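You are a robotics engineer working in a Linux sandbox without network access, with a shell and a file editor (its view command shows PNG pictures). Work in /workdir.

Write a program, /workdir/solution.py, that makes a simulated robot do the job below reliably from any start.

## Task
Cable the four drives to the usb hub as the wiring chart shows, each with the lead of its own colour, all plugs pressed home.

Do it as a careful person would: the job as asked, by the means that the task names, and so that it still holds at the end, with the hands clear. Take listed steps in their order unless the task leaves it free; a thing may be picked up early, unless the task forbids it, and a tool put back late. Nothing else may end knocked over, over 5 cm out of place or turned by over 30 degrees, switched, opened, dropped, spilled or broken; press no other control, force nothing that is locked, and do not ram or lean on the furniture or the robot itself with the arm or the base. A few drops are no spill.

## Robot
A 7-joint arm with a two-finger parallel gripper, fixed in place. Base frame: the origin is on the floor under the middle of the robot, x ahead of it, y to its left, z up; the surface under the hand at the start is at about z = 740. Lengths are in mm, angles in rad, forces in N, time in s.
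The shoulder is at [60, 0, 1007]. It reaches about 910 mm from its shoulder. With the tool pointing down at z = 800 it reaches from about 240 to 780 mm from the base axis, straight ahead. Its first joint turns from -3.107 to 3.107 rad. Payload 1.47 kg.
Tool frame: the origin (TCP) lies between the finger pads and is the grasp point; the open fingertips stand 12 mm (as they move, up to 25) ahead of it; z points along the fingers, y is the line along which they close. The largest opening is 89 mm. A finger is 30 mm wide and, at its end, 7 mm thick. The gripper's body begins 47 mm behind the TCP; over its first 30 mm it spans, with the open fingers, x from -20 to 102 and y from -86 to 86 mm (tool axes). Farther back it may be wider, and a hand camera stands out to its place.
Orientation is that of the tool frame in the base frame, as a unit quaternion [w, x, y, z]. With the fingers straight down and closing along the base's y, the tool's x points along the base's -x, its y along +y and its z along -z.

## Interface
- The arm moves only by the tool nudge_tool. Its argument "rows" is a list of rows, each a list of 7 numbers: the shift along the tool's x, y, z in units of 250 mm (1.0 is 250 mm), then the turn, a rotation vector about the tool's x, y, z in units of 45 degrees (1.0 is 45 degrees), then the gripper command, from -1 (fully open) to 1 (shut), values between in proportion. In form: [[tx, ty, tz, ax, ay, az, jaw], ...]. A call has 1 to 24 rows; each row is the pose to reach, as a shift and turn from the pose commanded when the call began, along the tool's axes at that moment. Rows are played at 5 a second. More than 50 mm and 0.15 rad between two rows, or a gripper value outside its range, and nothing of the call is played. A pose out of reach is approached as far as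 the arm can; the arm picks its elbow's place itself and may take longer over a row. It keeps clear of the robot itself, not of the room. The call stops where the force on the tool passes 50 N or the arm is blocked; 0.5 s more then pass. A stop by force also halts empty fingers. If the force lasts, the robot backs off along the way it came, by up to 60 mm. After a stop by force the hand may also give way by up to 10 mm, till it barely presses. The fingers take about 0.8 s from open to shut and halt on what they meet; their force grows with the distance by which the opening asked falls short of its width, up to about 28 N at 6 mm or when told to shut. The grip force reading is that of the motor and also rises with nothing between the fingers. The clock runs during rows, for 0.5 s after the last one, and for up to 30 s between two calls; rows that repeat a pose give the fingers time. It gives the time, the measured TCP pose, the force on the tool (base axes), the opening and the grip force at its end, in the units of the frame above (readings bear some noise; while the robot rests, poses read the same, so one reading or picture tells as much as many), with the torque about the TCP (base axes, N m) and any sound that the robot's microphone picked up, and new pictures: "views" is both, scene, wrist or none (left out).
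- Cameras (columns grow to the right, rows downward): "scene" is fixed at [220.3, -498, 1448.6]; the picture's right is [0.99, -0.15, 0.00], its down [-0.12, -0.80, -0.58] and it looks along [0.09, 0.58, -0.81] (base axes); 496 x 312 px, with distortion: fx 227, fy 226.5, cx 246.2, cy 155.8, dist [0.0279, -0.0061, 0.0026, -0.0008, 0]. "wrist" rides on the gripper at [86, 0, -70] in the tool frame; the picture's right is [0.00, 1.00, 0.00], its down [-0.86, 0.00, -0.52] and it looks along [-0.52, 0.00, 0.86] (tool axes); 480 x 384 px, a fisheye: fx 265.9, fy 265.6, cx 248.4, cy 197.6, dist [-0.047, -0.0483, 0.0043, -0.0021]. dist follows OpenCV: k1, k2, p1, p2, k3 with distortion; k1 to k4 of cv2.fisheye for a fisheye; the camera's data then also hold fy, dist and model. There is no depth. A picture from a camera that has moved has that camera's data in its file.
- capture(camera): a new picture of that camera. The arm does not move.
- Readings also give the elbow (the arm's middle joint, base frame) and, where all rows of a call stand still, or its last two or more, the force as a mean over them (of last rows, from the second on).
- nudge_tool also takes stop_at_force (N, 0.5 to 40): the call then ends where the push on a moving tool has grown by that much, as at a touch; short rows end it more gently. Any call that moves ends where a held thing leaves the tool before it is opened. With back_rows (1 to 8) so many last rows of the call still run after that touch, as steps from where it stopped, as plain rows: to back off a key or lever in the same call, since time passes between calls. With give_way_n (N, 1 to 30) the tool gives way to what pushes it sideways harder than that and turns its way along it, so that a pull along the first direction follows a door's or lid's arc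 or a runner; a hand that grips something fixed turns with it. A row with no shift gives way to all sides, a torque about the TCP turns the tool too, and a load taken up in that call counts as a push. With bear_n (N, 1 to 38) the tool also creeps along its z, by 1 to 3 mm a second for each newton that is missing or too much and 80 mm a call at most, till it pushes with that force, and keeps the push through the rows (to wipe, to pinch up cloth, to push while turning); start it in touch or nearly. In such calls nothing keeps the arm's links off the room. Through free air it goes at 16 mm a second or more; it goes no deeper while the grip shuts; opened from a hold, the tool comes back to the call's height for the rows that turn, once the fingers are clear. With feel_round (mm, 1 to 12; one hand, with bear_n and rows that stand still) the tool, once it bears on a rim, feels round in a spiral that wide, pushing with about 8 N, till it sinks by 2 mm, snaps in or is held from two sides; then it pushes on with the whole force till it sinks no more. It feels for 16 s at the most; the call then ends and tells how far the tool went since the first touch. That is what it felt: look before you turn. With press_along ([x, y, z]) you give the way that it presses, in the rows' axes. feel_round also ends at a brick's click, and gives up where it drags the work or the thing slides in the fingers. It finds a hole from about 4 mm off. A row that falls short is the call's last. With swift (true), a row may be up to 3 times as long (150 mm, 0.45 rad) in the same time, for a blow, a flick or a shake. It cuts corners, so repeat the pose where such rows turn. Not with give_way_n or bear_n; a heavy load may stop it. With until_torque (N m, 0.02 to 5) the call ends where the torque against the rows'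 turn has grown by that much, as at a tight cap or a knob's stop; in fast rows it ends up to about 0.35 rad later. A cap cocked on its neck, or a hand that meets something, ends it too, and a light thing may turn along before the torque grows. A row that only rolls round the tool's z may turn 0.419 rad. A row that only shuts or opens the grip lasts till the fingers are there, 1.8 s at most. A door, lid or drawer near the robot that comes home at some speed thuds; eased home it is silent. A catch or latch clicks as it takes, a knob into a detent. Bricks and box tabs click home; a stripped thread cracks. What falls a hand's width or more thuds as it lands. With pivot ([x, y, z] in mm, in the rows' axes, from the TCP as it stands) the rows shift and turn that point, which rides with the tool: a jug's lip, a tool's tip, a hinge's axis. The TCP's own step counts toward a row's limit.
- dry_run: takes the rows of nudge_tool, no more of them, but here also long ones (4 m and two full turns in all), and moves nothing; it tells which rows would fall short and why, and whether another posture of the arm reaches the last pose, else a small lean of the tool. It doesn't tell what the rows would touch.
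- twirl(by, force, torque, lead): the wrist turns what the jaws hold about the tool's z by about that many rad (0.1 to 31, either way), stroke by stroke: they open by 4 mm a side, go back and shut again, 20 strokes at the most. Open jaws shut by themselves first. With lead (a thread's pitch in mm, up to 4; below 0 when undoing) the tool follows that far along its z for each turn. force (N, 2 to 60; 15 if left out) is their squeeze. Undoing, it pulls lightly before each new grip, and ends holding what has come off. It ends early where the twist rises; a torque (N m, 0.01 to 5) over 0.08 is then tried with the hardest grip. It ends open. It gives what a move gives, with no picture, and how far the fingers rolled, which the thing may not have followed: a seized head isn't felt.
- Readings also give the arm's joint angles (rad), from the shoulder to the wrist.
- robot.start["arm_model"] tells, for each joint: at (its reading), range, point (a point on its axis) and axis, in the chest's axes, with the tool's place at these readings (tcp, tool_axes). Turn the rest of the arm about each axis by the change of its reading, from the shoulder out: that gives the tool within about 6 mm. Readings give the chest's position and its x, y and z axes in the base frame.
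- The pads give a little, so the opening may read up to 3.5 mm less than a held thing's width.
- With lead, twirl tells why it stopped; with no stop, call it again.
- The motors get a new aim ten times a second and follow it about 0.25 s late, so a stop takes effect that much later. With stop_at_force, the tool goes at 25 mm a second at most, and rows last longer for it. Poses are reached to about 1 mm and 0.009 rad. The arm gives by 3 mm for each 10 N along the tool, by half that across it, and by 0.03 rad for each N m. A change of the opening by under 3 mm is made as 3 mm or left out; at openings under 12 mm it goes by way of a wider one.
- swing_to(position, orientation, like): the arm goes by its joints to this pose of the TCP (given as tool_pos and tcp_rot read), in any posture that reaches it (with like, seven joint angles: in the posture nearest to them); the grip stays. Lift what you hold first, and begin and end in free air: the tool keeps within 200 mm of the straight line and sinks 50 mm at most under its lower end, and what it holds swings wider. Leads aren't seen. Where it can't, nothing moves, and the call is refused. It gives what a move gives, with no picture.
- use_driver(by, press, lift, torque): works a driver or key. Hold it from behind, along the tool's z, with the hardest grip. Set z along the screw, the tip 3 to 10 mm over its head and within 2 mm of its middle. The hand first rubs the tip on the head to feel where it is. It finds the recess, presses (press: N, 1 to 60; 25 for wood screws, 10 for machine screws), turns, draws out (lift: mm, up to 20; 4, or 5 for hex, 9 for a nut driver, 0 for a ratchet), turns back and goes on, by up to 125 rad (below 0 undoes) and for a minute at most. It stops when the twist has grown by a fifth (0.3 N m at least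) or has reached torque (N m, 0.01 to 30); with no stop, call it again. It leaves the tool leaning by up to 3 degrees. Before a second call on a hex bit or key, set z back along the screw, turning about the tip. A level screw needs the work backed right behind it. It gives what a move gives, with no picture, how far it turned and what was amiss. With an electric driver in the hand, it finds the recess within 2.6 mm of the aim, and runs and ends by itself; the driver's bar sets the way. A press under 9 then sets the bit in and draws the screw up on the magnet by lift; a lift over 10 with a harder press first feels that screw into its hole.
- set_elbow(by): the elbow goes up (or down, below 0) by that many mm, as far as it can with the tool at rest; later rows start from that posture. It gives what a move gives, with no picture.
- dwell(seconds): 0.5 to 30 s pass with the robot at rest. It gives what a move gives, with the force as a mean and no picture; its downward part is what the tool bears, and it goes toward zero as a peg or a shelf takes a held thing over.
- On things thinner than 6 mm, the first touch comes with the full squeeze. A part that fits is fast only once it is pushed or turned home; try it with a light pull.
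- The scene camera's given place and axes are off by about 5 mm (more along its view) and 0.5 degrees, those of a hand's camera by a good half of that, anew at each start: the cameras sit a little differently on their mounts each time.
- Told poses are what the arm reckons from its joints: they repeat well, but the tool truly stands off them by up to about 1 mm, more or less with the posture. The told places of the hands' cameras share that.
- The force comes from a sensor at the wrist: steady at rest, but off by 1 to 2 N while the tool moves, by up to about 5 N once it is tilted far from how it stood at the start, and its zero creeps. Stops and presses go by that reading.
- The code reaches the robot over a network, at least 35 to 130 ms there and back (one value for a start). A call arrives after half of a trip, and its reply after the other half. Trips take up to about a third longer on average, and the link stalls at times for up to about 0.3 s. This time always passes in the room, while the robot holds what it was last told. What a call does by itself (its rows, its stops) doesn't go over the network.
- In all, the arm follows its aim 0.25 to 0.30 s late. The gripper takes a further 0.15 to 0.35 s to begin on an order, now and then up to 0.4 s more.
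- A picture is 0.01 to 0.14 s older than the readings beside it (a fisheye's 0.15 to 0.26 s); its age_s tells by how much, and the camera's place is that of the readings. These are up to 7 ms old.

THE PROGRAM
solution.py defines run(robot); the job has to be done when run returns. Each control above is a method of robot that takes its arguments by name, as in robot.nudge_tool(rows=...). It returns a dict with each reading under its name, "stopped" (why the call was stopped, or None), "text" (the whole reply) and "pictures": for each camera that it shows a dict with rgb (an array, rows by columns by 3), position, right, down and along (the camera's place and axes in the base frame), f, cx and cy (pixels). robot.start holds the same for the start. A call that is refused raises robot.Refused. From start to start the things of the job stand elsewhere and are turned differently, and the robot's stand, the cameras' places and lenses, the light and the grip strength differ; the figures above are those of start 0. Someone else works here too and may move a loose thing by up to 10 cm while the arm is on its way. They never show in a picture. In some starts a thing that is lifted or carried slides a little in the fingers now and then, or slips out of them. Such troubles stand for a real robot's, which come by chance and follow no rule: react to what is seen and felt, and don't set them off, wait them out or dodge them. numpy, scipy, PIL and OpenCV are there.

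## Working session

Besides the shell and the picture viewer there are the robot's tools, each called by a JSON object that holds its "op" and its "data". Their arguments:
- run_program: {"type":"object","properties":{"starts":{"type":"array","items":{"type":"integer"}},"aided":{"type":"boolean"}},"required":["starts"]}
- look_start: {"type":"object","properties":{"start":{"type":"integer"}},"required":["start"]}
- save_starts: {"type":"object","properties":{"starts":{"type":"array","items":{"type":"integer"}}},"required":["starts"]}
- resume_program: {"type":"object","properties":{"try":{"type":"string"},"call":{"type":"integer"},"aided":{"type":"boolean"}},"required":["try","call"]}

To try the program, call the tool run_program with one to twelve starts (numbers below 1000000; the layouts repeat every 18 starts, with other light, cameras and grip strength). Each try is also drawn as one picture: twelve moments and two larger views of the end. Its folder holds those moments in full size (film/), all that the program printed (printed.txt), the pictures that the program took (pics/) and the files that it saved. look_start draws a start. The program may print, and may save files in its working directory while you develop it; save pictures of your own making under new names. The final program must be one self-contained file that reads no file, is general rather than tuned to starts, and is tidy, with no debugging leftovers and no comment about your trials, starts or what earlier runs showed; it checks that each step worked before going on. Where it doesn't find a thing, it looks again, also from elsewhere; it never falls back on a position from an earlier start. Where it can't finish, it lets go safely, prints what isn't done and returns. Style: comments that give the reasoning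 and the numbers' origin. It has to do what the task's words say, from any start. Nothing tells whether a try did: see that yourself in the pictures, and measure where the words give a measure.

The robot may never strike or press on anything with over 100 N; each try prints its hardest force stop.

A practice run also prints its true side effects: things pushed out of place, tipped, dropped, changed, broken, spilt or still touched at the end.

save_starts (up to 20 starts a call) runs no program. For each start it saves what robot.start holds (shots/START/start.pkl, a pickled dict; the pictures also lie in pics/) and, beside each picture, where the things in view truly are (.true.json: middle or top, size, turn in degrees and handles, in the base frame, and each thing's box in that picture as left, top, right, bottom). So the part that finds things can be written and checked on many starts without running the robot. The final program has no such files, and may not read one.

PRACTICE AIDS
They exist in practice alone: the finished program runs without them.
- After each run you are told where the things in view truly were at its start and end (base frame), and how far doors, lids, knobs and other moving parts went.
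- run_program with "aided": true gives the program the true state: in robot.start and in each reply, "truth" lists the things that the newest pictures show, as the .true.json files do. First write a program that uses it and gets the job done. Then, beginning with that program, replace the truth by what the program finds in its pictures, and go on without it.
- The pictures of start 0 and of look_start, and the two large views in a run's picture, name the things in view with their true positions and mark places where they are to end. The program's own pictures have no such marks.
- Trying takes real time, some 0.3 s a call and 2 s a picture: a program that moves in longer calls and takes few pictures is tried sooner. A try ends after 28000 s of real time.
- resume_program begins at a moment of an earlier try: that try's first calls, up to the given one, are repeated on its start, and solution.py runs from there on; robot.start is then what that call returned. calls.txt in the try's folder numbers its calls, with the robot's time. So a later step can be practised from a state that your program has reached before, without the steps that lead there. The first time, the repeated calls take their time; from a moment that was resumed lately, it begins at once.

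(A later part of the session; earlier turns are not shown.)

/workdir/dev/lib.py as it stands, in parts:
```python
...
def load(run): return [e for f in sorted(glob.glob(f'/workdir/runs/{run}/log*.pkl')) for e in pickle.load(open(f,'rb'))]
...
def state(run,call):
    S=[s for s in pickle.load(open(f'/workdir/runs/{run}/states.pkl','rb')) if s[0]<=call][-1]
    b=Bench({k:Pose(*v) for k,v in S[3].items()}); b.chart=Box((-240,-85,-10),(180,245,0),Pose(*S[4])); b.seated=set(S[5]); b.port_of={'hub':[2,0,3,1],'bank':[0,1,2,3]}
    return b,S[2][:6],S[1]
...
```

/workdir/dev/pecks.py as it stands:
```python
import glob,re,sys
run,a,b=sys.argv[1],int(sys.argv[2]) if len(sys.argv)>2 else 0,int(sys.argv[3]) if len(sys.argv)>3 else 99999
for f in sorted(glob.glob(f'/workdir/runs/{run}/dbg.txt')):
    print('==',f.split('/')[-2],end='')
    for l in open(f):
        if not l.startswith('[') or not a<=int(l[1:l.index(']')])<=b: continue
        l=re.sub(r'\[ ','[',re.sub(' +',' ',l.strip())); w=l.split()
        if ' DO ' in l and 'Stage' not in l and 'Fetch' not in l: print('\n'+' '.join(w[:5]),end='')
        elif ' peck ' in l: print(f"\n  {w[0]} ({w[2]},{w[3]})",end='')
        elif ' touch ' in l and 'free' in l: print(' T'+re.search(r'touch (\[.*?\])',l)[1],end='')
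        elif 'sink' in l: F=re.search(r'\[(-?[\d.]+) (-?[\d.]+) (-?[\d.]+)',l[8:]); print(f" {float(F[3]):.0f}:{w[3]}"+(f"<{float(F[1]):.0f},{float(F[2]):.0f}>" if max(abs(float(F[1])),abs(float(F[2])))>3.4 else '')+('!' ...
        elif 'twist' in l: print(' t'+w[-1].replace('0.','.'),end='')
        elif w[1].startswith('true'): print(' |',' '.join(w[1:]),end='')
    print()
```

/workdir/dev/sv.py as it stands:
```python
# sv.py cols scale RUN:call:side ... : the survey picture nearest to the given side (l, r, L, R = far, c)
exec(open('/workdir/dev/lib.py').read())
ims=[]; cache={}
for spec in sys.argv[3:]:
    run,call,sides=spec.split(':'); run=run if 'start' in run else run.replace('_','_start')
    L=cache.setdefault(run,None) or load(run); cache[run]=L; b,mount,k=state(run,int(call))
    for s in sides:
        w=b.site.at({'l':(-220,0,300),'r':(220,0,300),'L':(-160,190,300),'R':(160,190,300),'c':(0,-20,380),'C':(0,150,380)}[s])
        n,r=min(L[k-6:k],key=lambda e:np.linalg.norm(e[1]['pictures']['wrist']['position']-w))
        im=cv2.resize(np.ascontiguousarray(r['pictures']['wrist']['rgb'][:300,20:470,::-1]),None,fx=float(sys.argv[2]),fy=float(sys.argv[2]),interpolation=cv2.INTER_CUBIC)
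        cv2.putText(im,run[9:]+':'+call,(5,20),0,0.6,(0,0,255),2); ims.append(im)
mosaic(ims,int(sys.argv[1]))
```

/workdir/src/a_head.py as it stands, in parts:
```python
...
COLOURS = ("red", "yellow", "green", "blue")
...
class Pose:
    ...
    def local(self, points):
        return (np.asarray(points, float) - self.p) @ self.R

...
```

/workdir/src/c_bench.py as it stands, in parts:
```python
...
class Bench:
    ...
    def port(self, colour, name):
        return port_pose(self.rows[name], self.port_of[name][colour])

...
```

```bash
cd /workdir && awk '{n=substr($1,2)+0} (n>=225 && n<=445)' runs/029_start10/dbg.txt | grep -vE "sink|twist|route" | sed -E 's/ +/ /g' | cut -c1-170 | head -70; export OMP_NUM_THREADS=1; python3 dev/sv.py 2 1.3 029_10:281:l 029_10:349:l 029_10:400:l 029_10:441:l
```

```text
[229] elbow [ 1.6 0.3 -0.4 1.2 0.4 1.6 1.9] [1.3 0.3 0. 1.2 0.3 1.6 2. ]
[235] peck 0 0 7 -0.48 0.48
[240] touch [-0.3 0.4 -1.5] free [-0.7 0.3 0. ]
[271] SURVEY t 419.7 hub [186.7 393.1 788.4] -55.5 bank [298.2 479.7 830.4] ['bb', 'bh', 'yb']
[271] r [142. -43. 4.] h-82 err[-0.5 -0. 0.9] tdip0 dip-0 roll0 | [102. 261. 4.] h-97 err[2.5 0.8 0.9] tdip0 dip-0 roll0 | [-48. 152. 94.] h104 err[-71.9 172.6 90.9] tdip
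[271] y [-230. 55. 4.] h1 err[ 1.3 0.7 -3.1] tdip15 dip-0 roll0
[271] g [-103. 273. 4.] h86 err[-0.4 -0.5 0.9] tdip0 dip-0 roll0 | [-128. -35. 4.] h-95 err[-1.4 -0.5 0.9] tdip0 dip-0 roll0
[281] inspected 2 (0.67, 'err[ 1. 0.1 -0.2] tdip15 dip-13 roll-3')
[281] DO yellow Stage B-20/4b0 direct -2.2 way 0
[286] close 0.73 err[ 0.7 0.7 -0.1] tdip15 dip-13 roll-3
[288] close 0.73 err[ 0.8 0.3 -0.2] tdip15 dip-13 roll-3
[290] close 0.75 err[ 0.5 0.2 -0.1] tdip15 dip-13 roll-3
[295] close 0.74 err[ 1.5 0.6 -0.3] tdip15 dip-13 roll-3
[299] gripped 16.4 true[-1.4 0.7 0.4] tilt75 yaw-0
[315] withdrawn: held down [-0.1 0.4 0.5] [-231.8 12.1 72.8]
[318] withdrawn: held down [-0.7 -0.6 0.4] [-231.4 12.2 71.9]
[337] SURVEY t 549.9 hub [186.8 393. 788.4] -55.5 bank [298.2 479.2 830.4] ['bb', 'bh', 'yb']
[337] r [142. -43. 4.] h-82 err[-0.5 0.3 0.9] tdip0 dip-0 roll0 | [103. 260. 4.] h-68 err[3.4 0.1 0.9] tdip0 dip-0 roll0
[337] y [-31. 110. 126.] h7 err[ -2.4 -25. 12.7] tdip87 dip-27 roll-54
[337] g [-102. 274. 4.] h86 err[-0.3 -1.2 0.9] tdip0 dip-0 roll0 | [-127. -35. 4.] h-95 err[-1.2 -0. 0.9] tdip0 dip-0 roll0
[346] elbow [ 0.9 -0.1 0.4 2.3 -0.2 0.7 -2.6] [ 1.3 -0.1 0. 2.3 -0.2 0.7 -2.5]
[349] inspected 2 (0.59, 'err[ -0.1 -30.7 6.5] tdip87 dip-28 roll-60')
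[349] DO yellow hub N30/18a1 direct -7.2 way 1
[363] close 0.98 err[ 3. -22.3 15.7] tdip87 dip-27 roll-35
[365] close 0.94 err[ 0.3 -24.4 15.7] tdip87 dip-27 roll-35
[367] hidden
[369] touched [-22.6 -11.8 12.2]
[373] hidden
[378] gripped 2.8 true[ -1.1 26.3 -16.5] tilt3 yaw53
[378] TROUBLE the fingers are 3 mm apart, not 6 mm as on a plug 
[400] SURVEY t 648.1 hub [186.9 393.3 788.4] -55.5 bank [298.3 479.7 830.4] ['bb', 'bh', 'yb']
[400] r [102. 264. 4.] h97 err[ 0.2 -0.6 0.9] tdip0 dip-0 roll0 | [142. -43. 4.] h-82 err[-0.4 0.1 0.9] tdip0 dip-0 roll0
[400] g [-103. 273. 4.] h86 err[-0.2 -0.4 0.9] tdip0 dip-0 roll0 | [-128. -34. 4.] h-95 err[-1.8 -0.6 0.9] tdip0 dip-0 roll0
[400] DO yellow Fetch - fetch way 0
[400] FETCH yellow 1.8 [-162. 37.9 37.5] [-208.7 111.6 144. ]
[430] SURVEY t 722.6 hub [186.6 393.1 788.4] -55.4 bank [298.1 479.2 830.4] ['bb', 'bh', 'yb']
[430] r [142. -44. 4.] h-82 err[-0.3 0.6 0.9] tdip0 dip-0 roll0 | [104. 264. 4.] h96 err[ 0.1 -1.5 0.9] tdip0 dip-0 roll0
[430] y [-147. 101. 4.] h-70 err[-0.5 0.7 -1.1] tdip0 dip-0 roll0
[430] g [-102. 275. 4.] h89 err[ 0.1 -0.3 0.9] tdip0 dip-0 roll0 | [-128. -36. 4.] h-98 err[-0. -0.5 0.9] tdip0 dip-0 roll0
[439] elbow [ 1.4 0.8 0.3 1.4 -0.5 1.1 -0.8] [ 1.6 0.8 -0.1 1.4 -0.2 1.1 -0.9]
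[441] inspected 2 (0.71, 'err[-0.4 0.5 -0.1] tdip0 dip0 roll-8')
[441] DO red Stage B0/4a0 direct 6.5 way 0
```

View /workdir/v/m.png

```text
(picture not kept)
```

```bash
cd /workdir && python3 dev/pecks.py 029_start8 143 620 | cut -c1-330; python3 dev/pecks.py 029_start12 463 570 | cut -c1-330; python3 dev/pecks.py 029_start14 611 780 | cut -c1-330;  python3 dev/pecks.py 029_start10 494 860 | cut -c1-330
```

```text
== 029_start8
[143] DO blue bank N45/4a0
  [166] (0,0) T[0. 0.2 -0.8] 12:0.5 t.12 12:1.0 t-.12 11:0.8 t-.24 13:1.2<2,-4> t.24 11:0.3 t.36 11:0.5 t-.36 11:1.0<3,-4> | true[-7.4 0.5 1.2] tilt2 yaw-3
  [198] (2.2,0) T[-0.2 -0. -1.4] 12:0.3 t.12 13:-0.1 t-.12 12:0.8 t-.24 11:0.7 t.24 11:0.3 | true[-7.4 1.2 0.5] tilt2 yaw32
  [223] (-2.2,0) T[-0.1 0. -1.8] 11:0.2 t.12 11:0.6 t-.12 13:0.4<4,-3> t-.24 12:0.3<4,-3> t.24 12:0.5 | true[-7.4 -0.2 -3.8] tilt8 yaw36
  [249] (0,-2) T[0.2 -0.1 -1.9] 11:0.5 t.12 11:0.4 t-.12 13:0.4 | true[-7.4 -1.6 -2.4] tilt8 yaw18
  [265] (0,2) T[-0.1 0. -2.1] 12:0.7 t.12 11:0.7 t-.12 11:1.0 | true[-8.4 2.6 -2.4] tilt9 yaw19
  [281] (0,0) T[0.2 -0. -2.9] 12:0.4 t.12 12:0.4 t-.12 12:0.5 t-.24 11:0.5 t.24 12:0.8 t.36 11:1.0 t-.36 11:1.2 t-.48 11:1.2<3,-4> t.48 11:1.7 22:2.6<4,5> 28:5.7<9,8> | true[-13.4 0.5 -3.1] tilt25 yaw49
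[362] DO blue bank N45/21a0
  [388] (0,0) T[0.8 0.5 -1. ] 11:0.8 23:1.3 t.12 12:0.7 t-.12 12:2.0 21:2.1<0,-4> 31:2.9<-0,-4> t-.24 11:3.2 21:5.0 21:9.5!
[441] DO yellow bank N52/4a0
  [475] (0,0) T[0.4 0.2 -0.6] 11:0.0 t.12 11:-0.2 t-.12 12:-0.1 t-.24 11:0.2 t.24 12:0.1 t.36 12:-0.2 t-.36 12:0.1 | true[-6.4 -0.9 1.1] tilt5 yaw-26
  [507] (2.2,0) T[0.1 0.2 -0.4] 11:0.2 t.12 12:0.4 t-.12 12:0.3 t-.24 12:0.3 t.24 11:0.5 | true[-6.4 -0.9 2.5] tilt10 yaw5
  [533] (-2.2,0) T[0. -0.1 -0.9] 12:0.8 t.12 12:0.9 t-.12 12:0.7 t-.24 12:0.7 t.24 11:0.9 | true[-6.4 -0.9 -1.8] tilt5 yaw-5
  [560] (0,-2) T[0. -0. -1.2] 11:0.6 t.12 12:0.4 t-.12 11:0.5 | true[-6.4 -2.3 -0.3] tilt5 yaw-26
  [578] (0,2) T[0.5 0.1 -1.2] 11:1.0 22:1.7 t.12 11:2.3 21:3.0 24:10.0!
== 029_start12
[463] DO red bank N52/4a0
  [493] (0,0) T[-0.1 0.3 -1.1] 13:0.2 t.12 13:2.3 22:2.6 33:2.8<-1,-5> t.24 12:1.9<-1,-4> 22:2.1<-3,-6> 31:2.3<-3,-7> t-.12 12:1.8 t.36 12:1.1 | true[-5.8 0.2 -0.9] tilt0 yaw16
  [523] (2.2,0) T[-0.2 0.1 -1. ] 11:0.2 t.12 13:0.4 t-.12 12:0.6<-2,-4> t-.24 14:0.2 t.24 12:0.4 | true[-5.8 0.2 0.5] tilt3 yaw8
  [546] (-2.2,0) T[-0.4 -0.3 -2. ] 13:1.2 11:8.0!
== 029_start14
[611] DO red bank N0/4a0
  [637] (0,0) T[0.1 0.2 1.8] 12:0.1 t.12 15:0.2 t-.12 15:-0.1 t-.24 13:0.3 t.24 15:0.3 t.36 14:0.6 t-.36 12:1.2 | true[-4.8 -0.3 -1.5] tilt1 yaw-4
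  [663] (2.2,0) T[0.5 0.1 1.1] 11:-1.0 t.12 16:-0.6 t-.12 15:-0.5 t-.24 16:-0.5 t.24 16:-0.2 | true[-4.8 0.5 0.5] tilt2 yaw35
  [684] (-2.2,0) T[-0.4 -0. 0.3] 11:-0.2 t.12 15:-0.4 t-.12 16:-0.2 t-.24 16:-0.1 t.24 16:0.2 | true[-5.8 -0.1 -3.5] tilt2 yaw37
  [703] (0,-2) T[0.2 0.4 0.2] 11:-0.1 t.12 15:0.4 t-.12 16:0.5 | true[-6.8 -1.2 -2.6] tilt2 yaw16
  [718] (0,2) T[0.5 0.1 -0.1] 11:0.1 t.12 16:0.3 t-.12 16:0.5 | true[-6.8 1.7 -1.4] tilt4 yaw17
  [733] (0,0) T[-0.1 -0.1 -0.3] 11:0.1 t.12 16:0.2 t-.12 16:0.4 t-.24 15:0.5 t.24 15:0.8 t.36 16:0.8 t-.36 15:0.6 t-.48 14:0.7 t.48 16:1.3 26:1.3 | true[-6.8 -0.3 -1.5] tilt4 yaw49
== 029_start10
[494] DO red hub N58/4a0
  [535] (0,0) T[0.3 0.3 1.7] 13:0.5 t.12 14:0.9 t-.12 16:0.8<-1,-4> t-.24 13:0.7<-2,-4> t.24 12:0.9 t.36 12:0.7 t-.36 14:1.0<1,-5> | true[-6.6 2.3 -3. ] tilt4 yaw3
  [563] (2.2,0) T[0.2 0. -0.7] 16:1.0 23:1.2 t.12 13:1.9 21:2.0 33:2.5 t.24 13:3.1 15:9.6!
[713] DO red bank B40/4a0
  [749] (0,0) T[0.1 0.4 2.5] 12:-2.1 t.12 11:-2.4 t-.12 11:-2.2 t-.24 11:-2.1 t.24 13:-2.1 t.36 13:-2.0<-0,-4> t.48 14:-1.9<0,-4> | true[-3.6 0.9 1.2] tilt3 yaw27
  [777] (2.2,0) T[-0.3 -0.2 2.3] 11:-2.1 t.12 11:-1.6 t-.12 12:-2.0 t-.24 11:-1.9 t.24 13:-1.3<-0,-4> | true[-4.6 0.3 3.3] tilt9 yaw14
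  [797] (-2.2,0) T[0.6 -0.3 1.7] 12:-1.1 t.12 12:-1.4 t-.12 12:-1.6 t-.24 12:-1.6 t.24 12:-1.0 | true[-4.6 0.3 1.9] tilt10 yaw14
  [817] (0,-2) T[-0.3 0.3 1.2] 12:-0.1 t.12 12:0.4 t-.12 11:0.3 | true[-5.6 -1.9 2.7] tilt18 yaw-6
  [831] (0,2) T[0.1 -0.1 -1.6] 12:8.5<-5,1> 18:9.3<-8,0> t.12 1:17.3 0:15.1 | true[11.4 10.4 11.5] tilt25 yaw-2
  [852] (0,0)
```

```bash
cd /workdir && cat > dev/porterr2.py <<'E'
exec(open('/workdir/dev/lib.py').read())
for run in sys.argv[1:]:
    L=load(run); SS=pickle.load(open(f'runs/{run}/states.pkl','rb')); seen=set(); out=[]
    for S0,S in zip(SS,SS[1:]):
        for seat in set(S[5])-seen:
            seen.add(seat); b,_,_=state(run,S0[0]); port=b.port(*seat)
            T=[t for n,r in L[S[1]-6:S[1]] for t in r.get('truth') or [] if t['name']==COLOURS[seat[0]]+' usb plug']
            t=min(T,key=lambda t:np.linalg.norm(t['centre']-port.p)); e=port.local(t['centre'])
            out.append(f"{COLOURS[seat[0]][0]}{seat[1][0]}({e[0]:.1f},{e[1]:.1f})t{t['tilt']}")
    print(run,' '.join(out))
E
export OMP_NUM_THREADS=1; python3 dev/porterr2.py 029_start{1,8,10,12,14,15}; awk '$1>=488 && $1<=552' runs/029_start12/trace.txt | sed -E 's/q=\[[^]]*\]//' | cut -c1-120 | awk 'NR<=16 || NR>=52'
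```

```text
029_start1 bh(-0.5,-0.4)t1 bb(0.1,-0.7)t2 yb(0.0,0.1)t0 yh(-0.3,0.4)t3 gh(-0.4,0.3)t1 gb(-0.8,-0.1)t1 rh(0.2,-0.5)t2 rb(-0.4,0.1)t2
029_start8 bh(-0.5,-0.3)t0 bb(0.6,-0.2)t2 yb(-0.3,0.5)t4 yh(0.6,1.4)t4 gh(0.2,-0.3)t0 gb(-0.1,0.5)t0 rh(0.8,0.5)t3 rb(-0.8,-0.2)t0
029_start10 bh(-0.5,-0.3)t2 bb(-0.9,0.2)t1 yb(-0.4,0.0)t1 rh(0.3,0.0)t0 gh(0.0,0.6)t1
029_start12 bh(0.3,-0.6)t1 bb(-0.3,0.7)t2 yb(-0.8,-0.5)t1 yh(-0.2,-0.1)t1 rh(0.1,-0.2)t3 rb(-0.2,-0.5)t1 gh(-0.5,-0.1)t1 gb(-1.2,-0.1)t1
029_start14 bh(0.5,0.3)t0 bb(-0.1,1.1)t1 yb(-1.2,0.6)t1 yh(-0.5,0.3)t2 rh(0.5,0.3)t1 rb(-0.5,-0.4)t1 gh(-0.4,0.2)t2 gb(0.2,0.3)t0
029_start15 bh(-0.8,-0.4)t2 bb(-0.4,0.3)t1 yb(0.2,-0.1)t0 yh(-0.3,0.5)t1 gh(-0.3,0.0)t1 gb(0.4,-0.2)t0 rh(0.1,-0.5)t1 rb(0.5,0.0)t1
488 nudge t=816.8 p=[364.4, 379.1, 984.9] F=[2.5, 1.4, 0.8] T=[-0.06, 0.33, -0.3] gap=6.0   
489 nudge t=819.2 p=[341.4, 412.9, 966.4] F=[2.7, 1.6, 0.8] T=[-0.08, 0.35, -0.32] gap=6.0   
490 nudge t=821.6 p=[317.8, 446.4, 948.0] F=[2.5, 1.4, 0.7] T=[-0.07, 0.33, -0.28] gap=6.0   
491 swing t=822.8 p=[315.7, 445.5, 948.2] F=[2.3, 1.4, 0.8] T=[-0.06, 0.32, -0.27] gap=6.0   
492 nudge t=825.2 p=[293.0, 479.7, 930.0] F=[2.4, 1.2, 0.4] T=[-0.07, 0.31, -0.24] gap=6.0   
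493 nudge t=827.4 p=[309.0, 504.9, 903.8] F=[2.4, 1.4, 0.7] T=[-0.09, 0.32, -0.25] gap=6.0   
494 nudge t=828.8 p=[308.8, 504.9, 887.3] F=[2.5, 1.6, 0.8] T=[-0.11, 0.34, -0.27] gap=6.0   
495 nudge t=829.6 p=[308.7, 504.9, 887.5] F=[2.4, 1.5, 0.8] T=[-0.1, 0.32, -0.26] gap=6.0   
496 nudge t=831.6 p=[308.9, 505.1, 882.3] F=[2.5, 1.4, 1.4] T=[-0.08, 0.29, -0.24] gap=6.0   stopped in row 7: the force
497 nudge t=832.9 p=[308.8, 505.4, 882.2] F=[1.3, -0.2, 7.6] T=[-0.25, 0.25, -0.3] gap=6.0   
498 nudge t=834.1 p=[308.7, 505.5, 882.1] F=[1.0, -0.7, 13.7] T=[-0.3, 0.15, -0.3] gap=6.0   
499 nudge t=834.9 p=[308.6, 505.2, 880.2] F=[3.4, 2.8, 1.4] T=[-0.05, 0.28, -0.24] gap=6.0   
500 nudge t=835.9 p=[306.9, 502.7, 880.5] F=[2.5, 2.4, 1.8] T=[-0.09, 0.34, -0.26] gap=6.0   
501 nudge t=837.3 p=[306.9, 503.0, 880.4] F=[1.4, 0.0, 7.8] T=[-0.24, 0.25, -0.29] gap=6.0   
502 nudge t=838.5 p=[307.0, 503.7, 880.0] F=[0.8, -0.7, 13.8] T=[-0.36, 0.14, -0.33] gap=6.0   
503 nudge t=839.7 p=[306.8, 503.8, 879.8] F=[0.2, -0.9, 20.0] T=[-0.46, 0.05, -0.36] gap=6.0   
540 nudge t=881.1 p=[312.0, 508.7, 881.5] F=[-2.1, 1.1, 14.3] T=[-0.32, 0.24, -0.34] gap=6.0   
541 nudge t=881.9 p=[312.1, 508.5, 881.6] F=[0.1, 1.8, 4.7] T=[-0.12, 0.3, -0.29] gap=6.0   
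542 nudge t=883.7 p=[304.3, 500.4, 881.5] F=[2.0, 2.4, 5.0] T=[-0.12, 0.3, -0.24] gap=6.0   
543 nudge t=884.9 p=[304.5, 501.3, 881.3] F=[-0.9, 0.2, 12.3] T=[-0.42, 0.28, -0.36] gap=6.0   
544 nudge t=885.7 p=[304.2, 501.1, 881.3] F=[2.6, 2.2, 1.9] T=[-0.1, 0.31, -0.24] gap=6.0   
545 nudge t=887.3 p=[304.1, 500.9, 888.6] F=[2.7, 1.7, 0.5] T=[-0.12, 0.36, -0.29] gap=6.0   
547 nudge t=888.6 p=[307.8, 504.8, 888.6] F=[2.0, 1.2, 0.3] T=[-0.09, 0.27, -0.22] gap=6.0   
548 nudge t=889.4 p=[307.4, 504.7, 888.2] F=[2.0, 1.1, 0.3] T=[-0.09, 0.26, -0.21] gap=6.0   
549 nudge t=890.2 p=[308.0, 505.5, 889.1] F=[2.3, 1.1, 0.4] T=[-0.09, 0.31, -0.24] gap=6.0   
550 nudge t=891.0 p=[309.2, 505.4, 887.9] F=[2.3, 1.3, 0.6] T=[-0.08, 0.32, -0.24] gap=6.0   
551 nudge t=893.1 p=[307.7, 505.5, 882.0] F=[2.7, 2.0, 0.3] T=[-0.06, 0.31, -0.24] gap=6.0   stopped in row 8: the force
552 nudge t=894.3 p=[307.6, 505.9, 881.4] F=[1.6, 0.1, 6.1] T=[-0.25, 0.28, -0.31] gap=6.0   
```

```bash
cd /workdir && awk '{n=substr($1,2)+0} (n>=580 && n<=1900)' runs/029_start10/dbg.txt | grep -vE "sink|twist|route|elbow|close|hidden|touch|peck|SURVEY|  true|searched" | sed -E 's/ +/ /g; s/\[ /[/g' | cut -c1-165 | head -120
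```

```text
[605] r [268. -2. 4.] h180 err[0.4 0.5 -1.1] tdip7 dip-0 roll0
[605] y [-146. 101. 4.] h-70 err[-0.7 2. -1.1] tdip0 dip-0 roll0
[605] g [-127. -35. 4.] h-98 err[-0.5 0.2 0.9] tdip0 dip-0 roll0 | [-101. 275. 4.] h89 err[0.3 -1.4 0.9] tdip0 dip-0 roll0
[615] inspected 2 (0.71, 'err[1. -0.1 0.1] tdip7 dip-5 roll-2')
[624] inspected 2 (0.71, 'err[-0.3 1.5 -0.2] tdip0 dip0 roll-6')
[624] DO red Stage B15/4b0 direct -1.7 way 0
[646] gripped 16.1 true[-7.5 0.3 0.6] tilt83 yaw0
[678] y [-147. 101. 4.] h-70 err[-1.1 1.3 -1.1] tdip0 dip-0 roll0 | [-52. 103. 82.] h-107 err[23.5 -24.3 -26.7] tdip88 dip14 roll-22
[678] g [-101. 275. 4.] h89 err[0.8 -0.8 0.9] tdip0 dip-0 roll0 | [-128. -35. 4.] h-98 err[-0.6 -0.2 0.9] tdip0 dip-0 roll0
[693] r [210. 45. 10.] h173 err[2.2 1.8 4.7] tdip-1 dip-31 roll0
[693] y [-147. 101. 4.] h-71 err[-0.7 0.9 -1.1] tdip0 dip-0 roll0
[693] g [-102. 275. 4.] h89 err[0.8 -0.4 0.9] tdip0 dip-0 roll0 | [-127. -35. 4.] h-98 err[-1. -0.3 0.9] tdip0 dip-0 roll0
[704] inspected 2 (0.73, 'err[-0. 2.3 0.1] tdip-1 dip-5 roll-0')
[713] inspected 2 (0.72, 'err[-0.1 0.8 -0.6] tdip0 dip-0 roll-5')
[713] DO red bank B40/4a0 direct -5.8 way -1
[736] gripped 16.1 true[2.4 -1.2 -2.2] tilt90 yaw-3
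[853] TROUBLE the fingers are 0 mm apart, not 16 mm as on a plug 
[879] y [-147. 101. 4.] h-70 err[-0.8 1.2 -1.1] tdip0 dip-0 roll0 | [-33. 114. 126.] h-161 err[9. -10.6 26.3] tdip87 dip16 roll-7
[879] g [-128. -36. 4.] h-98 err[-0.7 -0.2 0.9] tdip0 dip-0 roll0 | [-102. 275. 4.] h89 err[0.5 -0.6 0.9] tdip0 dip-0 roll0
[879] b [51. 122. 103.] h156 err[15.1 3.5 9.7] tdip88 dip30 roll3
[892] inspected 2 (0.71, 'err[0.1 0.8 -0.7] tdip0 dip-0 roll-4')
[892] DO red Fetch - fetch way 0
[892] TROUBLE the red lead cannot be taken 
[911] y [-147. 104. 4.] h-105 err[-4. -0.7 -1.1] tdip0 dip-0 roll0
[911] g [-128. -36. 4.] h-98 err[-0.5 -0.2 0.9] tdip0 dip-0 roll0 | [-102. 275. 4.] h89 err[0.2 -0.6 0.9] tdip0 dip-0 roll0
[923] inspected 2 (0.63, 'err[-2.5 -1.4 1.7] tdip0 dip-10 roll-8')
[923] DO green Stage B15/4a0 direct 7.4 way 0
[943] gripped 16.1 true[2. -0.5 0.7] tilt90 yaw-0
[969] r [-46. 105. 105.] h-88 err[7.8 0.7 0.2] tdip72 dip6 roll13 | [-49. 155. 94.] h108 err[40.9 -11.7 -11.1] tdip72 dip-0 roll0
[969] y [-148. 91. 4.] h-70 err[-1.8 -1.1 -0.1] tdip0 dip-0 roll0
[969] g [-114. -69. 4.] h-107 err[-0.4 -0.2 0.9] tdip0 dip-0 roll0 | [-239. 199. 4.] h143 err[-0.1 -0.4 0.9] tdip0 dip-0 roll0 | [-158. 107. 4.] h-59 err[120.7 23.5 
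[978] inspected 2 (0.6, 'err[5.4 -1.6 -2.4] tdip72 dip-9 roll80')
[990] inspected 2 (0.7, 'err[-0.9 -1.5 1.2] tdip0 dip-3 roll-9')
[990] DO green hub N45/4a0 direct 4.3 way 1
[1009] gripped 5.9 true[-0.4 0.4 0.4] tilt90 yaw0
[1058] y [-110. 58. 12.] h5 err[-4.6 -1.7 -0.9] tdip-4 dip-43 roll1
[1058] g [-114. 45. 12.] h73 err[-0. -2.4 7.3] tdip18 dip-51 roll0
[1073] y [-111. 58. 18.] h166 err[2.6 2.6 2.8] tdip-4 dip5 roll3
[1073] g [-114. 43. 13.] h56 err[2.8 -4.9 8.2] tdip18 dip-72 roll0
[1081] inspected 2 (0.64, 'err[2.4 2.7 0.9] tdip-4 dip9 roll6')
[1090] inspected 2 (0.61, 'err[4.2 2.4 8.2] tdip18 dip-77 roll8')
[1090] DO green Fetch - fetch way 0
[1090] FETCH green 7.0 [-61.7 -18.8 123. ] [172.3 -4.9 102. ]
[1121] y [-111. 65. 4.] h-4 err[-0.4 0.9 -0.1] tdip0 dip-0 roll0 | [-43. 103. 94.] h-158 err[28. -2.6 -8.1] tdip89 dip-0 roll0
[1121] g [13. 22. 67.] h-156 err[-2.4 0.1 -1.1] tdip42 dip43 roll47
[1135] y [-111. 66. 4.] h-6 err[-1.1 0.5 -0.1] tdip0 dip-0 roll0
[1135] g [13. 22. 68.] h-156 err[-2.5 0.2 -0.9] tdip42 dip44 roll46
[1145] inspected 2 (0.71, 'err[-1.1 0.4 0.9] tdip0 dip-2 roll3')
[1154] inspected 2 (0.72, 'err[-1.8 1. 0.3] tdip42 dip43 roll39')
[1154] DO green bank N45/21a3 direct 3.0 way 1
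[1179] gripped 0.0 true[21.1 -0.4 13.7] tilt79 yaw33
[1179] TROUBLE the fingers are 0 mm apart, not 6 mm as on a plug 
[1207] y [-106. 66. 4.] h-6 err[-0.4 0.5 -0.1] tdip0 dip-0 roll0 | [-48. 93. 70.] h-158 err[52.6 3.8 -0.3] tdip89 dip37 roll-16
[1207] g [-15. 20. 60.] h18 err[2.3 0.8 3.5] tdip22 dip-55 roll-0
[1218] inspected 2 (0.7, 'err[-0.9 -0.3 0.7] tdip0 dip-2 roll-2')
[1228] inspected 2 (0.5, 'err[4.1 1.6 0.8] tdip24 dip-48 roll16')
[1228] DO yellow hub B30/4b0 direct 5.3 way -1
[1247] gripped 16.4 true[-0.5 0.3 -2.4] tilt87 yaw3
[1250] PULL [0.8 -0.2 -2.8] stopped in row 6: the force on the tool changed by as much as was asked; the commanded pose now lies on the row's line, as far along as t
[1254] PULL [1.4 -0.2 -2.1] stopped in row 3: the force on the tool changed by as much as was asked; the commanded pose now lies on the row's line, as far along as t
[1255] TROUBLE put back a move ended early (stopped in row 3: the force on the tool changed by as much as was asked; the commanded pose now lies on the row's line, a
[1256] TROUBLE a move ended early (stopped in row 6: the force on the tool changed by as much as was asked; the commanded pose now lies on the row's line, as far alo
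[1278] r [-40. 99. 86.] h-105 err[19.4 71.6 -8.6] tdip0 dip14 roll76
[1278] y [-85. 89. 12.] h-95 err[-1.5 -1.4 -0.1] tdip20 dip15 roll75
[1278] g [-11. 19. 58.] h-171 err[-1.5 -0.3 -0.5] tdip24 dip20 roll0
[1288] inspected 2 (0.62, 'err[25.6 -8.3 -69.7] tdip0 dip9 roll-0')
[1288] TROUBLE inspect a pose is out of reach
[1290] inspected 1 (0.76, 'err[-0.7 0.3 0.2] tdip20 dip19 roll57')
[1302] inspected 2 (0.66, 'err[-1.6 -0.7 1. ] tdip24 dip19 roll-21')
[1302] DO red Fetch - fetch way 0
[1302] FETCH red 9.0 [-27. 51.3 90.4] [-76.6 -1.6 102. ]
[1335] r [-24. 41. 59.] h67 err[7.1 -2.2 4. ] tdip0 dip9 roll-20 | [-45. 153. 94.] h107 err[117.9 -18.3 38.9] tdip0 dip-0 roll0
[1335] y [-82. 91. 4.] h-102 err[-4. 1.7 -8.1] tdip20 dip-0 roll0
[1335] g [-0. -8. 65.] h-150 err[-0.3 0.4 0.7] tdip48 dip46 roll0
[1345] inspected 2 (0.61, 'err[6.6 3.4 3.2] tdip0 dip0 roll63')
[1345] TROUBLE inspect a pose is out of reach
[1352] inspected 1 (0.68, 'err[-2.4 0.2 0.8] tdip20 dip-24 roll34')
[1364] inspected 2 (0.67, 'err[-0.3 -0.1 1.8] tdip48 dip44 roll-12')
[1364] DO green bank N58/4a0 direct -0.0 way -1
[1390] gripped 0.0 true[0.8 -0.3 -4.9] tilt46 yaw-12
[1390] TROUBLE the fingers are 0 mm apart, not 6 mm as on a plug 
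[1420] y [-83. 90. 10.] h-93 err[-1.8 1.5 -3.9] tdip20 dip20 roll0
[1420] g [0. -7. 64.] h-151 err[-0.8 -0.1 0.5] tdip44 dip42 roll0
[1420] TROUBLE inspect a pose is out of reach
[1426] inspected 1 (0.74, 'err[-0.4 0.4 0.2] tdip20 dip18 roll58')
[1434] inspected 2 (0.72, 'err[-1. -0.5 1.2] tdip44 dip41 roll-14')
[1434] DO green bank N48/8a0 direct 2.8 way -1
[1459] gripped 7.8 true[0.6 0.7 -3.9] tilt48 yaw-12
[1459] TROUBLE the fingers are 8 mm apart, not 6 mm as on a plug 
[1484] r [-30. 40. 52.] h-135 err[-2.6 -1.6 -0.1] tdip0 dip-0 roll0
[1484] y [-84. 90. 10.] h-96 err[-2.4 -3. -0.8] tdip20 dip11 roll79
[1484] g [-0. -5. 64.] h-147 err[-0.9 0.4 -0.2] tdip43 dip41 roll0
[1494] inspected 2 (0.69, 'err[-1.8 -1.8 1.1] tdip0 dip-2 roll-7')
[1504] inspected 2 (0.75, 'err[-1. 0.2 0.2] tdip20 dip18 roll59')
[1513] inspected 2 (0.73, 'err[-0.6 0.6 1.1] tdip43 dip35 roll-24')
[1513] DO green bank N60/24a3 direct 9.6 way 1
[1530] TROUBLE the hand met something 
[1555] r [-29. 39. 52.] h-135 err[-2.3 -0.5 -1.1] tdip0 dip-0 roll0
[1555] y [-83. 90. 9.] h-90 err[-1.6 1.7 -4.7] tdip20 dip17 roll0
[1555] g [2. 1. 65.] h-163 err[-1.9 0. -0.4] tdip45 dip42 roll3
[1565] inspected 2 (0.7, 'err[-1.5 -0.9 0.2] tdip0 dip-1 roll-11')
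[1565] TROUBLE inspect a pose is out of reach
[1567] inspected 1 (0.76, 'err[-0.7 0.3 0.1] tdip20 dip18 roll58')
[1577] inspected 2 (0.73, 'err[-1.5 -0.3 1.1] tdip45 dip43 roll-9')
[1577] DO yellow Fetch - fetch way 0
[1577] FETCH yellow 7.0 [-114.7 91.8 49.9] [-140.6 112.2 144. ]
[1584] TROUBLE the yellow cable was missed 
[1607] r [-29. 39. 52.] h-134 err[-1.2 -0.8 -1.1] tdip0 dip-0 roll0
[1607] y [-82. 80. 10.] h-88 err[0.4 -6.1 -0.3] tdip16 dip8 roll82
[1607] g [1. 1. 65.] h-161 err[-1.6 0.3 0.2] tdip45 dip44 roll0
[1623] inspected 2 (0.7, 'err[-0.7 -2.6 0.8] tdip0 dip-1 roll-27')
[1636] inspected 2 (0.78, 'err[-1. -1.4 0.1] tdip16 dip11 roll75')
[1645] inspected 2 (0.77, 'err[-1.6 0. 1.1] tdip45 dip41 roll-16')
[1645] DO red Fetch - fetch way 0
[1645] FETCH red 5.0 [-52.9 40.7 102.1] [173.2 -1.7 102. ]
[1679] r [101. -21. 4.] h90 err[-5.3 0.8 -2.1] tdip-8 dip-0 roll0
[1679] g [17. 9. 87.] h166 err[-0.5 0.5 0.6] tdip11 dip6 roll25
[1695] r [101. -20. 4.] h87 err[-4.4 0.7 -2.1] tdip-8 dip-0 roll0
[1695] y [-81. 83. 4.] h-91 err[-4.5 0.8 -11.1] tdip16 dip-0 roll0
[1695] g [19. 9. 88.] h-6 err[2.3 0.7 1.3] tdip11 dip-8 roll13
```

```bash
cd /workdir && export OMP_NUM_THREADS=1; python3 dev/sv.py 3 1.05 029_10:624:r 029_10:713:r 029_10:892:c 029_10:1090:c 029_10:1154:r 029_10:1228:c
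```

```text
(no output)
```

View /workdir/v/m.png

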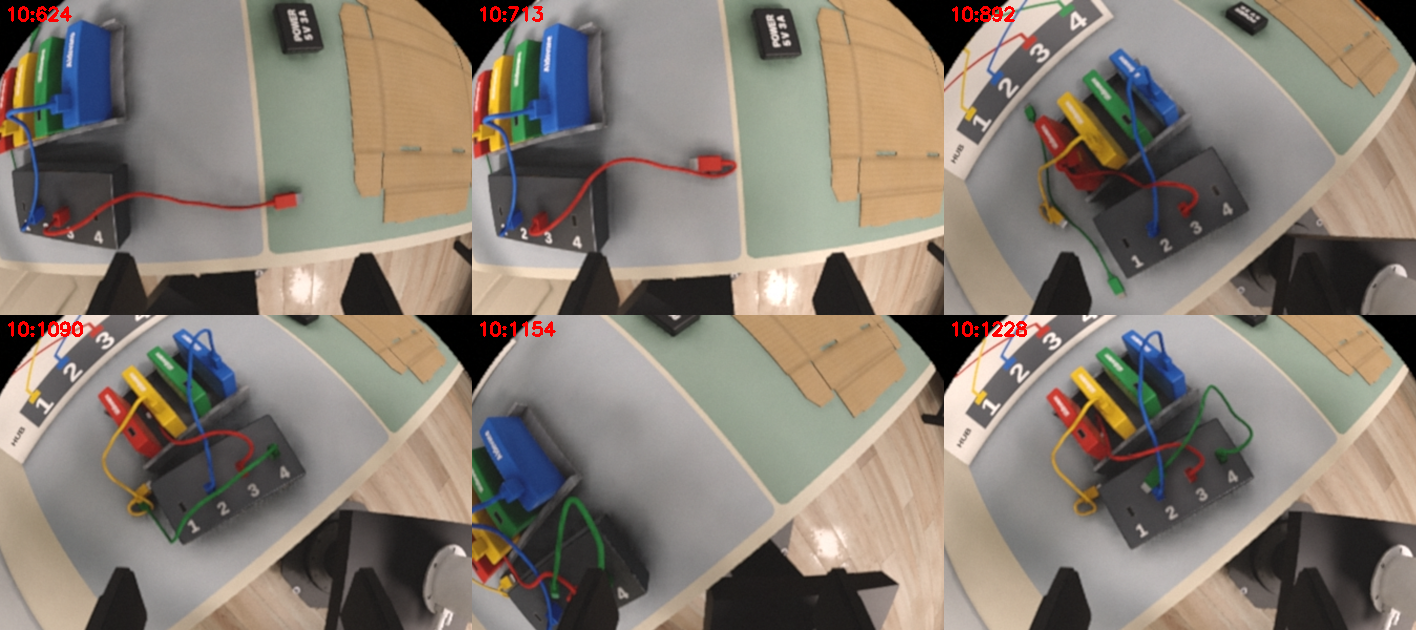

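```bash
cd /workdir; ls; wc -l src/*.py; ls dev; ls -d */ | head -50
```

```text
__pycache__
dev
lay.py
pics
runs
shots
solution.py
src
src_v1
start0
v
   169 src/a_head.py
   221 src/b_view.py
   422 src/c_bench.py
   189 src/d_arm.py
   397 src/e_plan.py
   495 src/f_job.py
  1893 total
base0.py
build.sh
crop.py
devtail.py
e1.py
e2.py
e3.py
e4.py
e5.py
e6.py
e7.py
e8.py
e9.py
ed.py
ev.py
fake.py
forces.py
ih.py
ih_data.py
lay18.py
lib.py
mos.py
pecks.py
pics.py
pk.py
porterr.py
porterr2.py
push.py
resume.py
rt.py
rt2.py
s1.py
seatz.py
show.sh
sum.sh
sv.py
t1.py
t10.py
t11.py
t12.py
t13.py
t14.py
t2.py
t20.py
t21.py
t3.py
t4.py
t5.py
t6.py
t7.py
t8.py
t9.py
t_dip.py
t_hub.py
t_roll.py
x.py
x1.py
x2.py
__pycache__/
dev/
pics/
runs/
shots/
src/
src_v1/
start0/
v/
```

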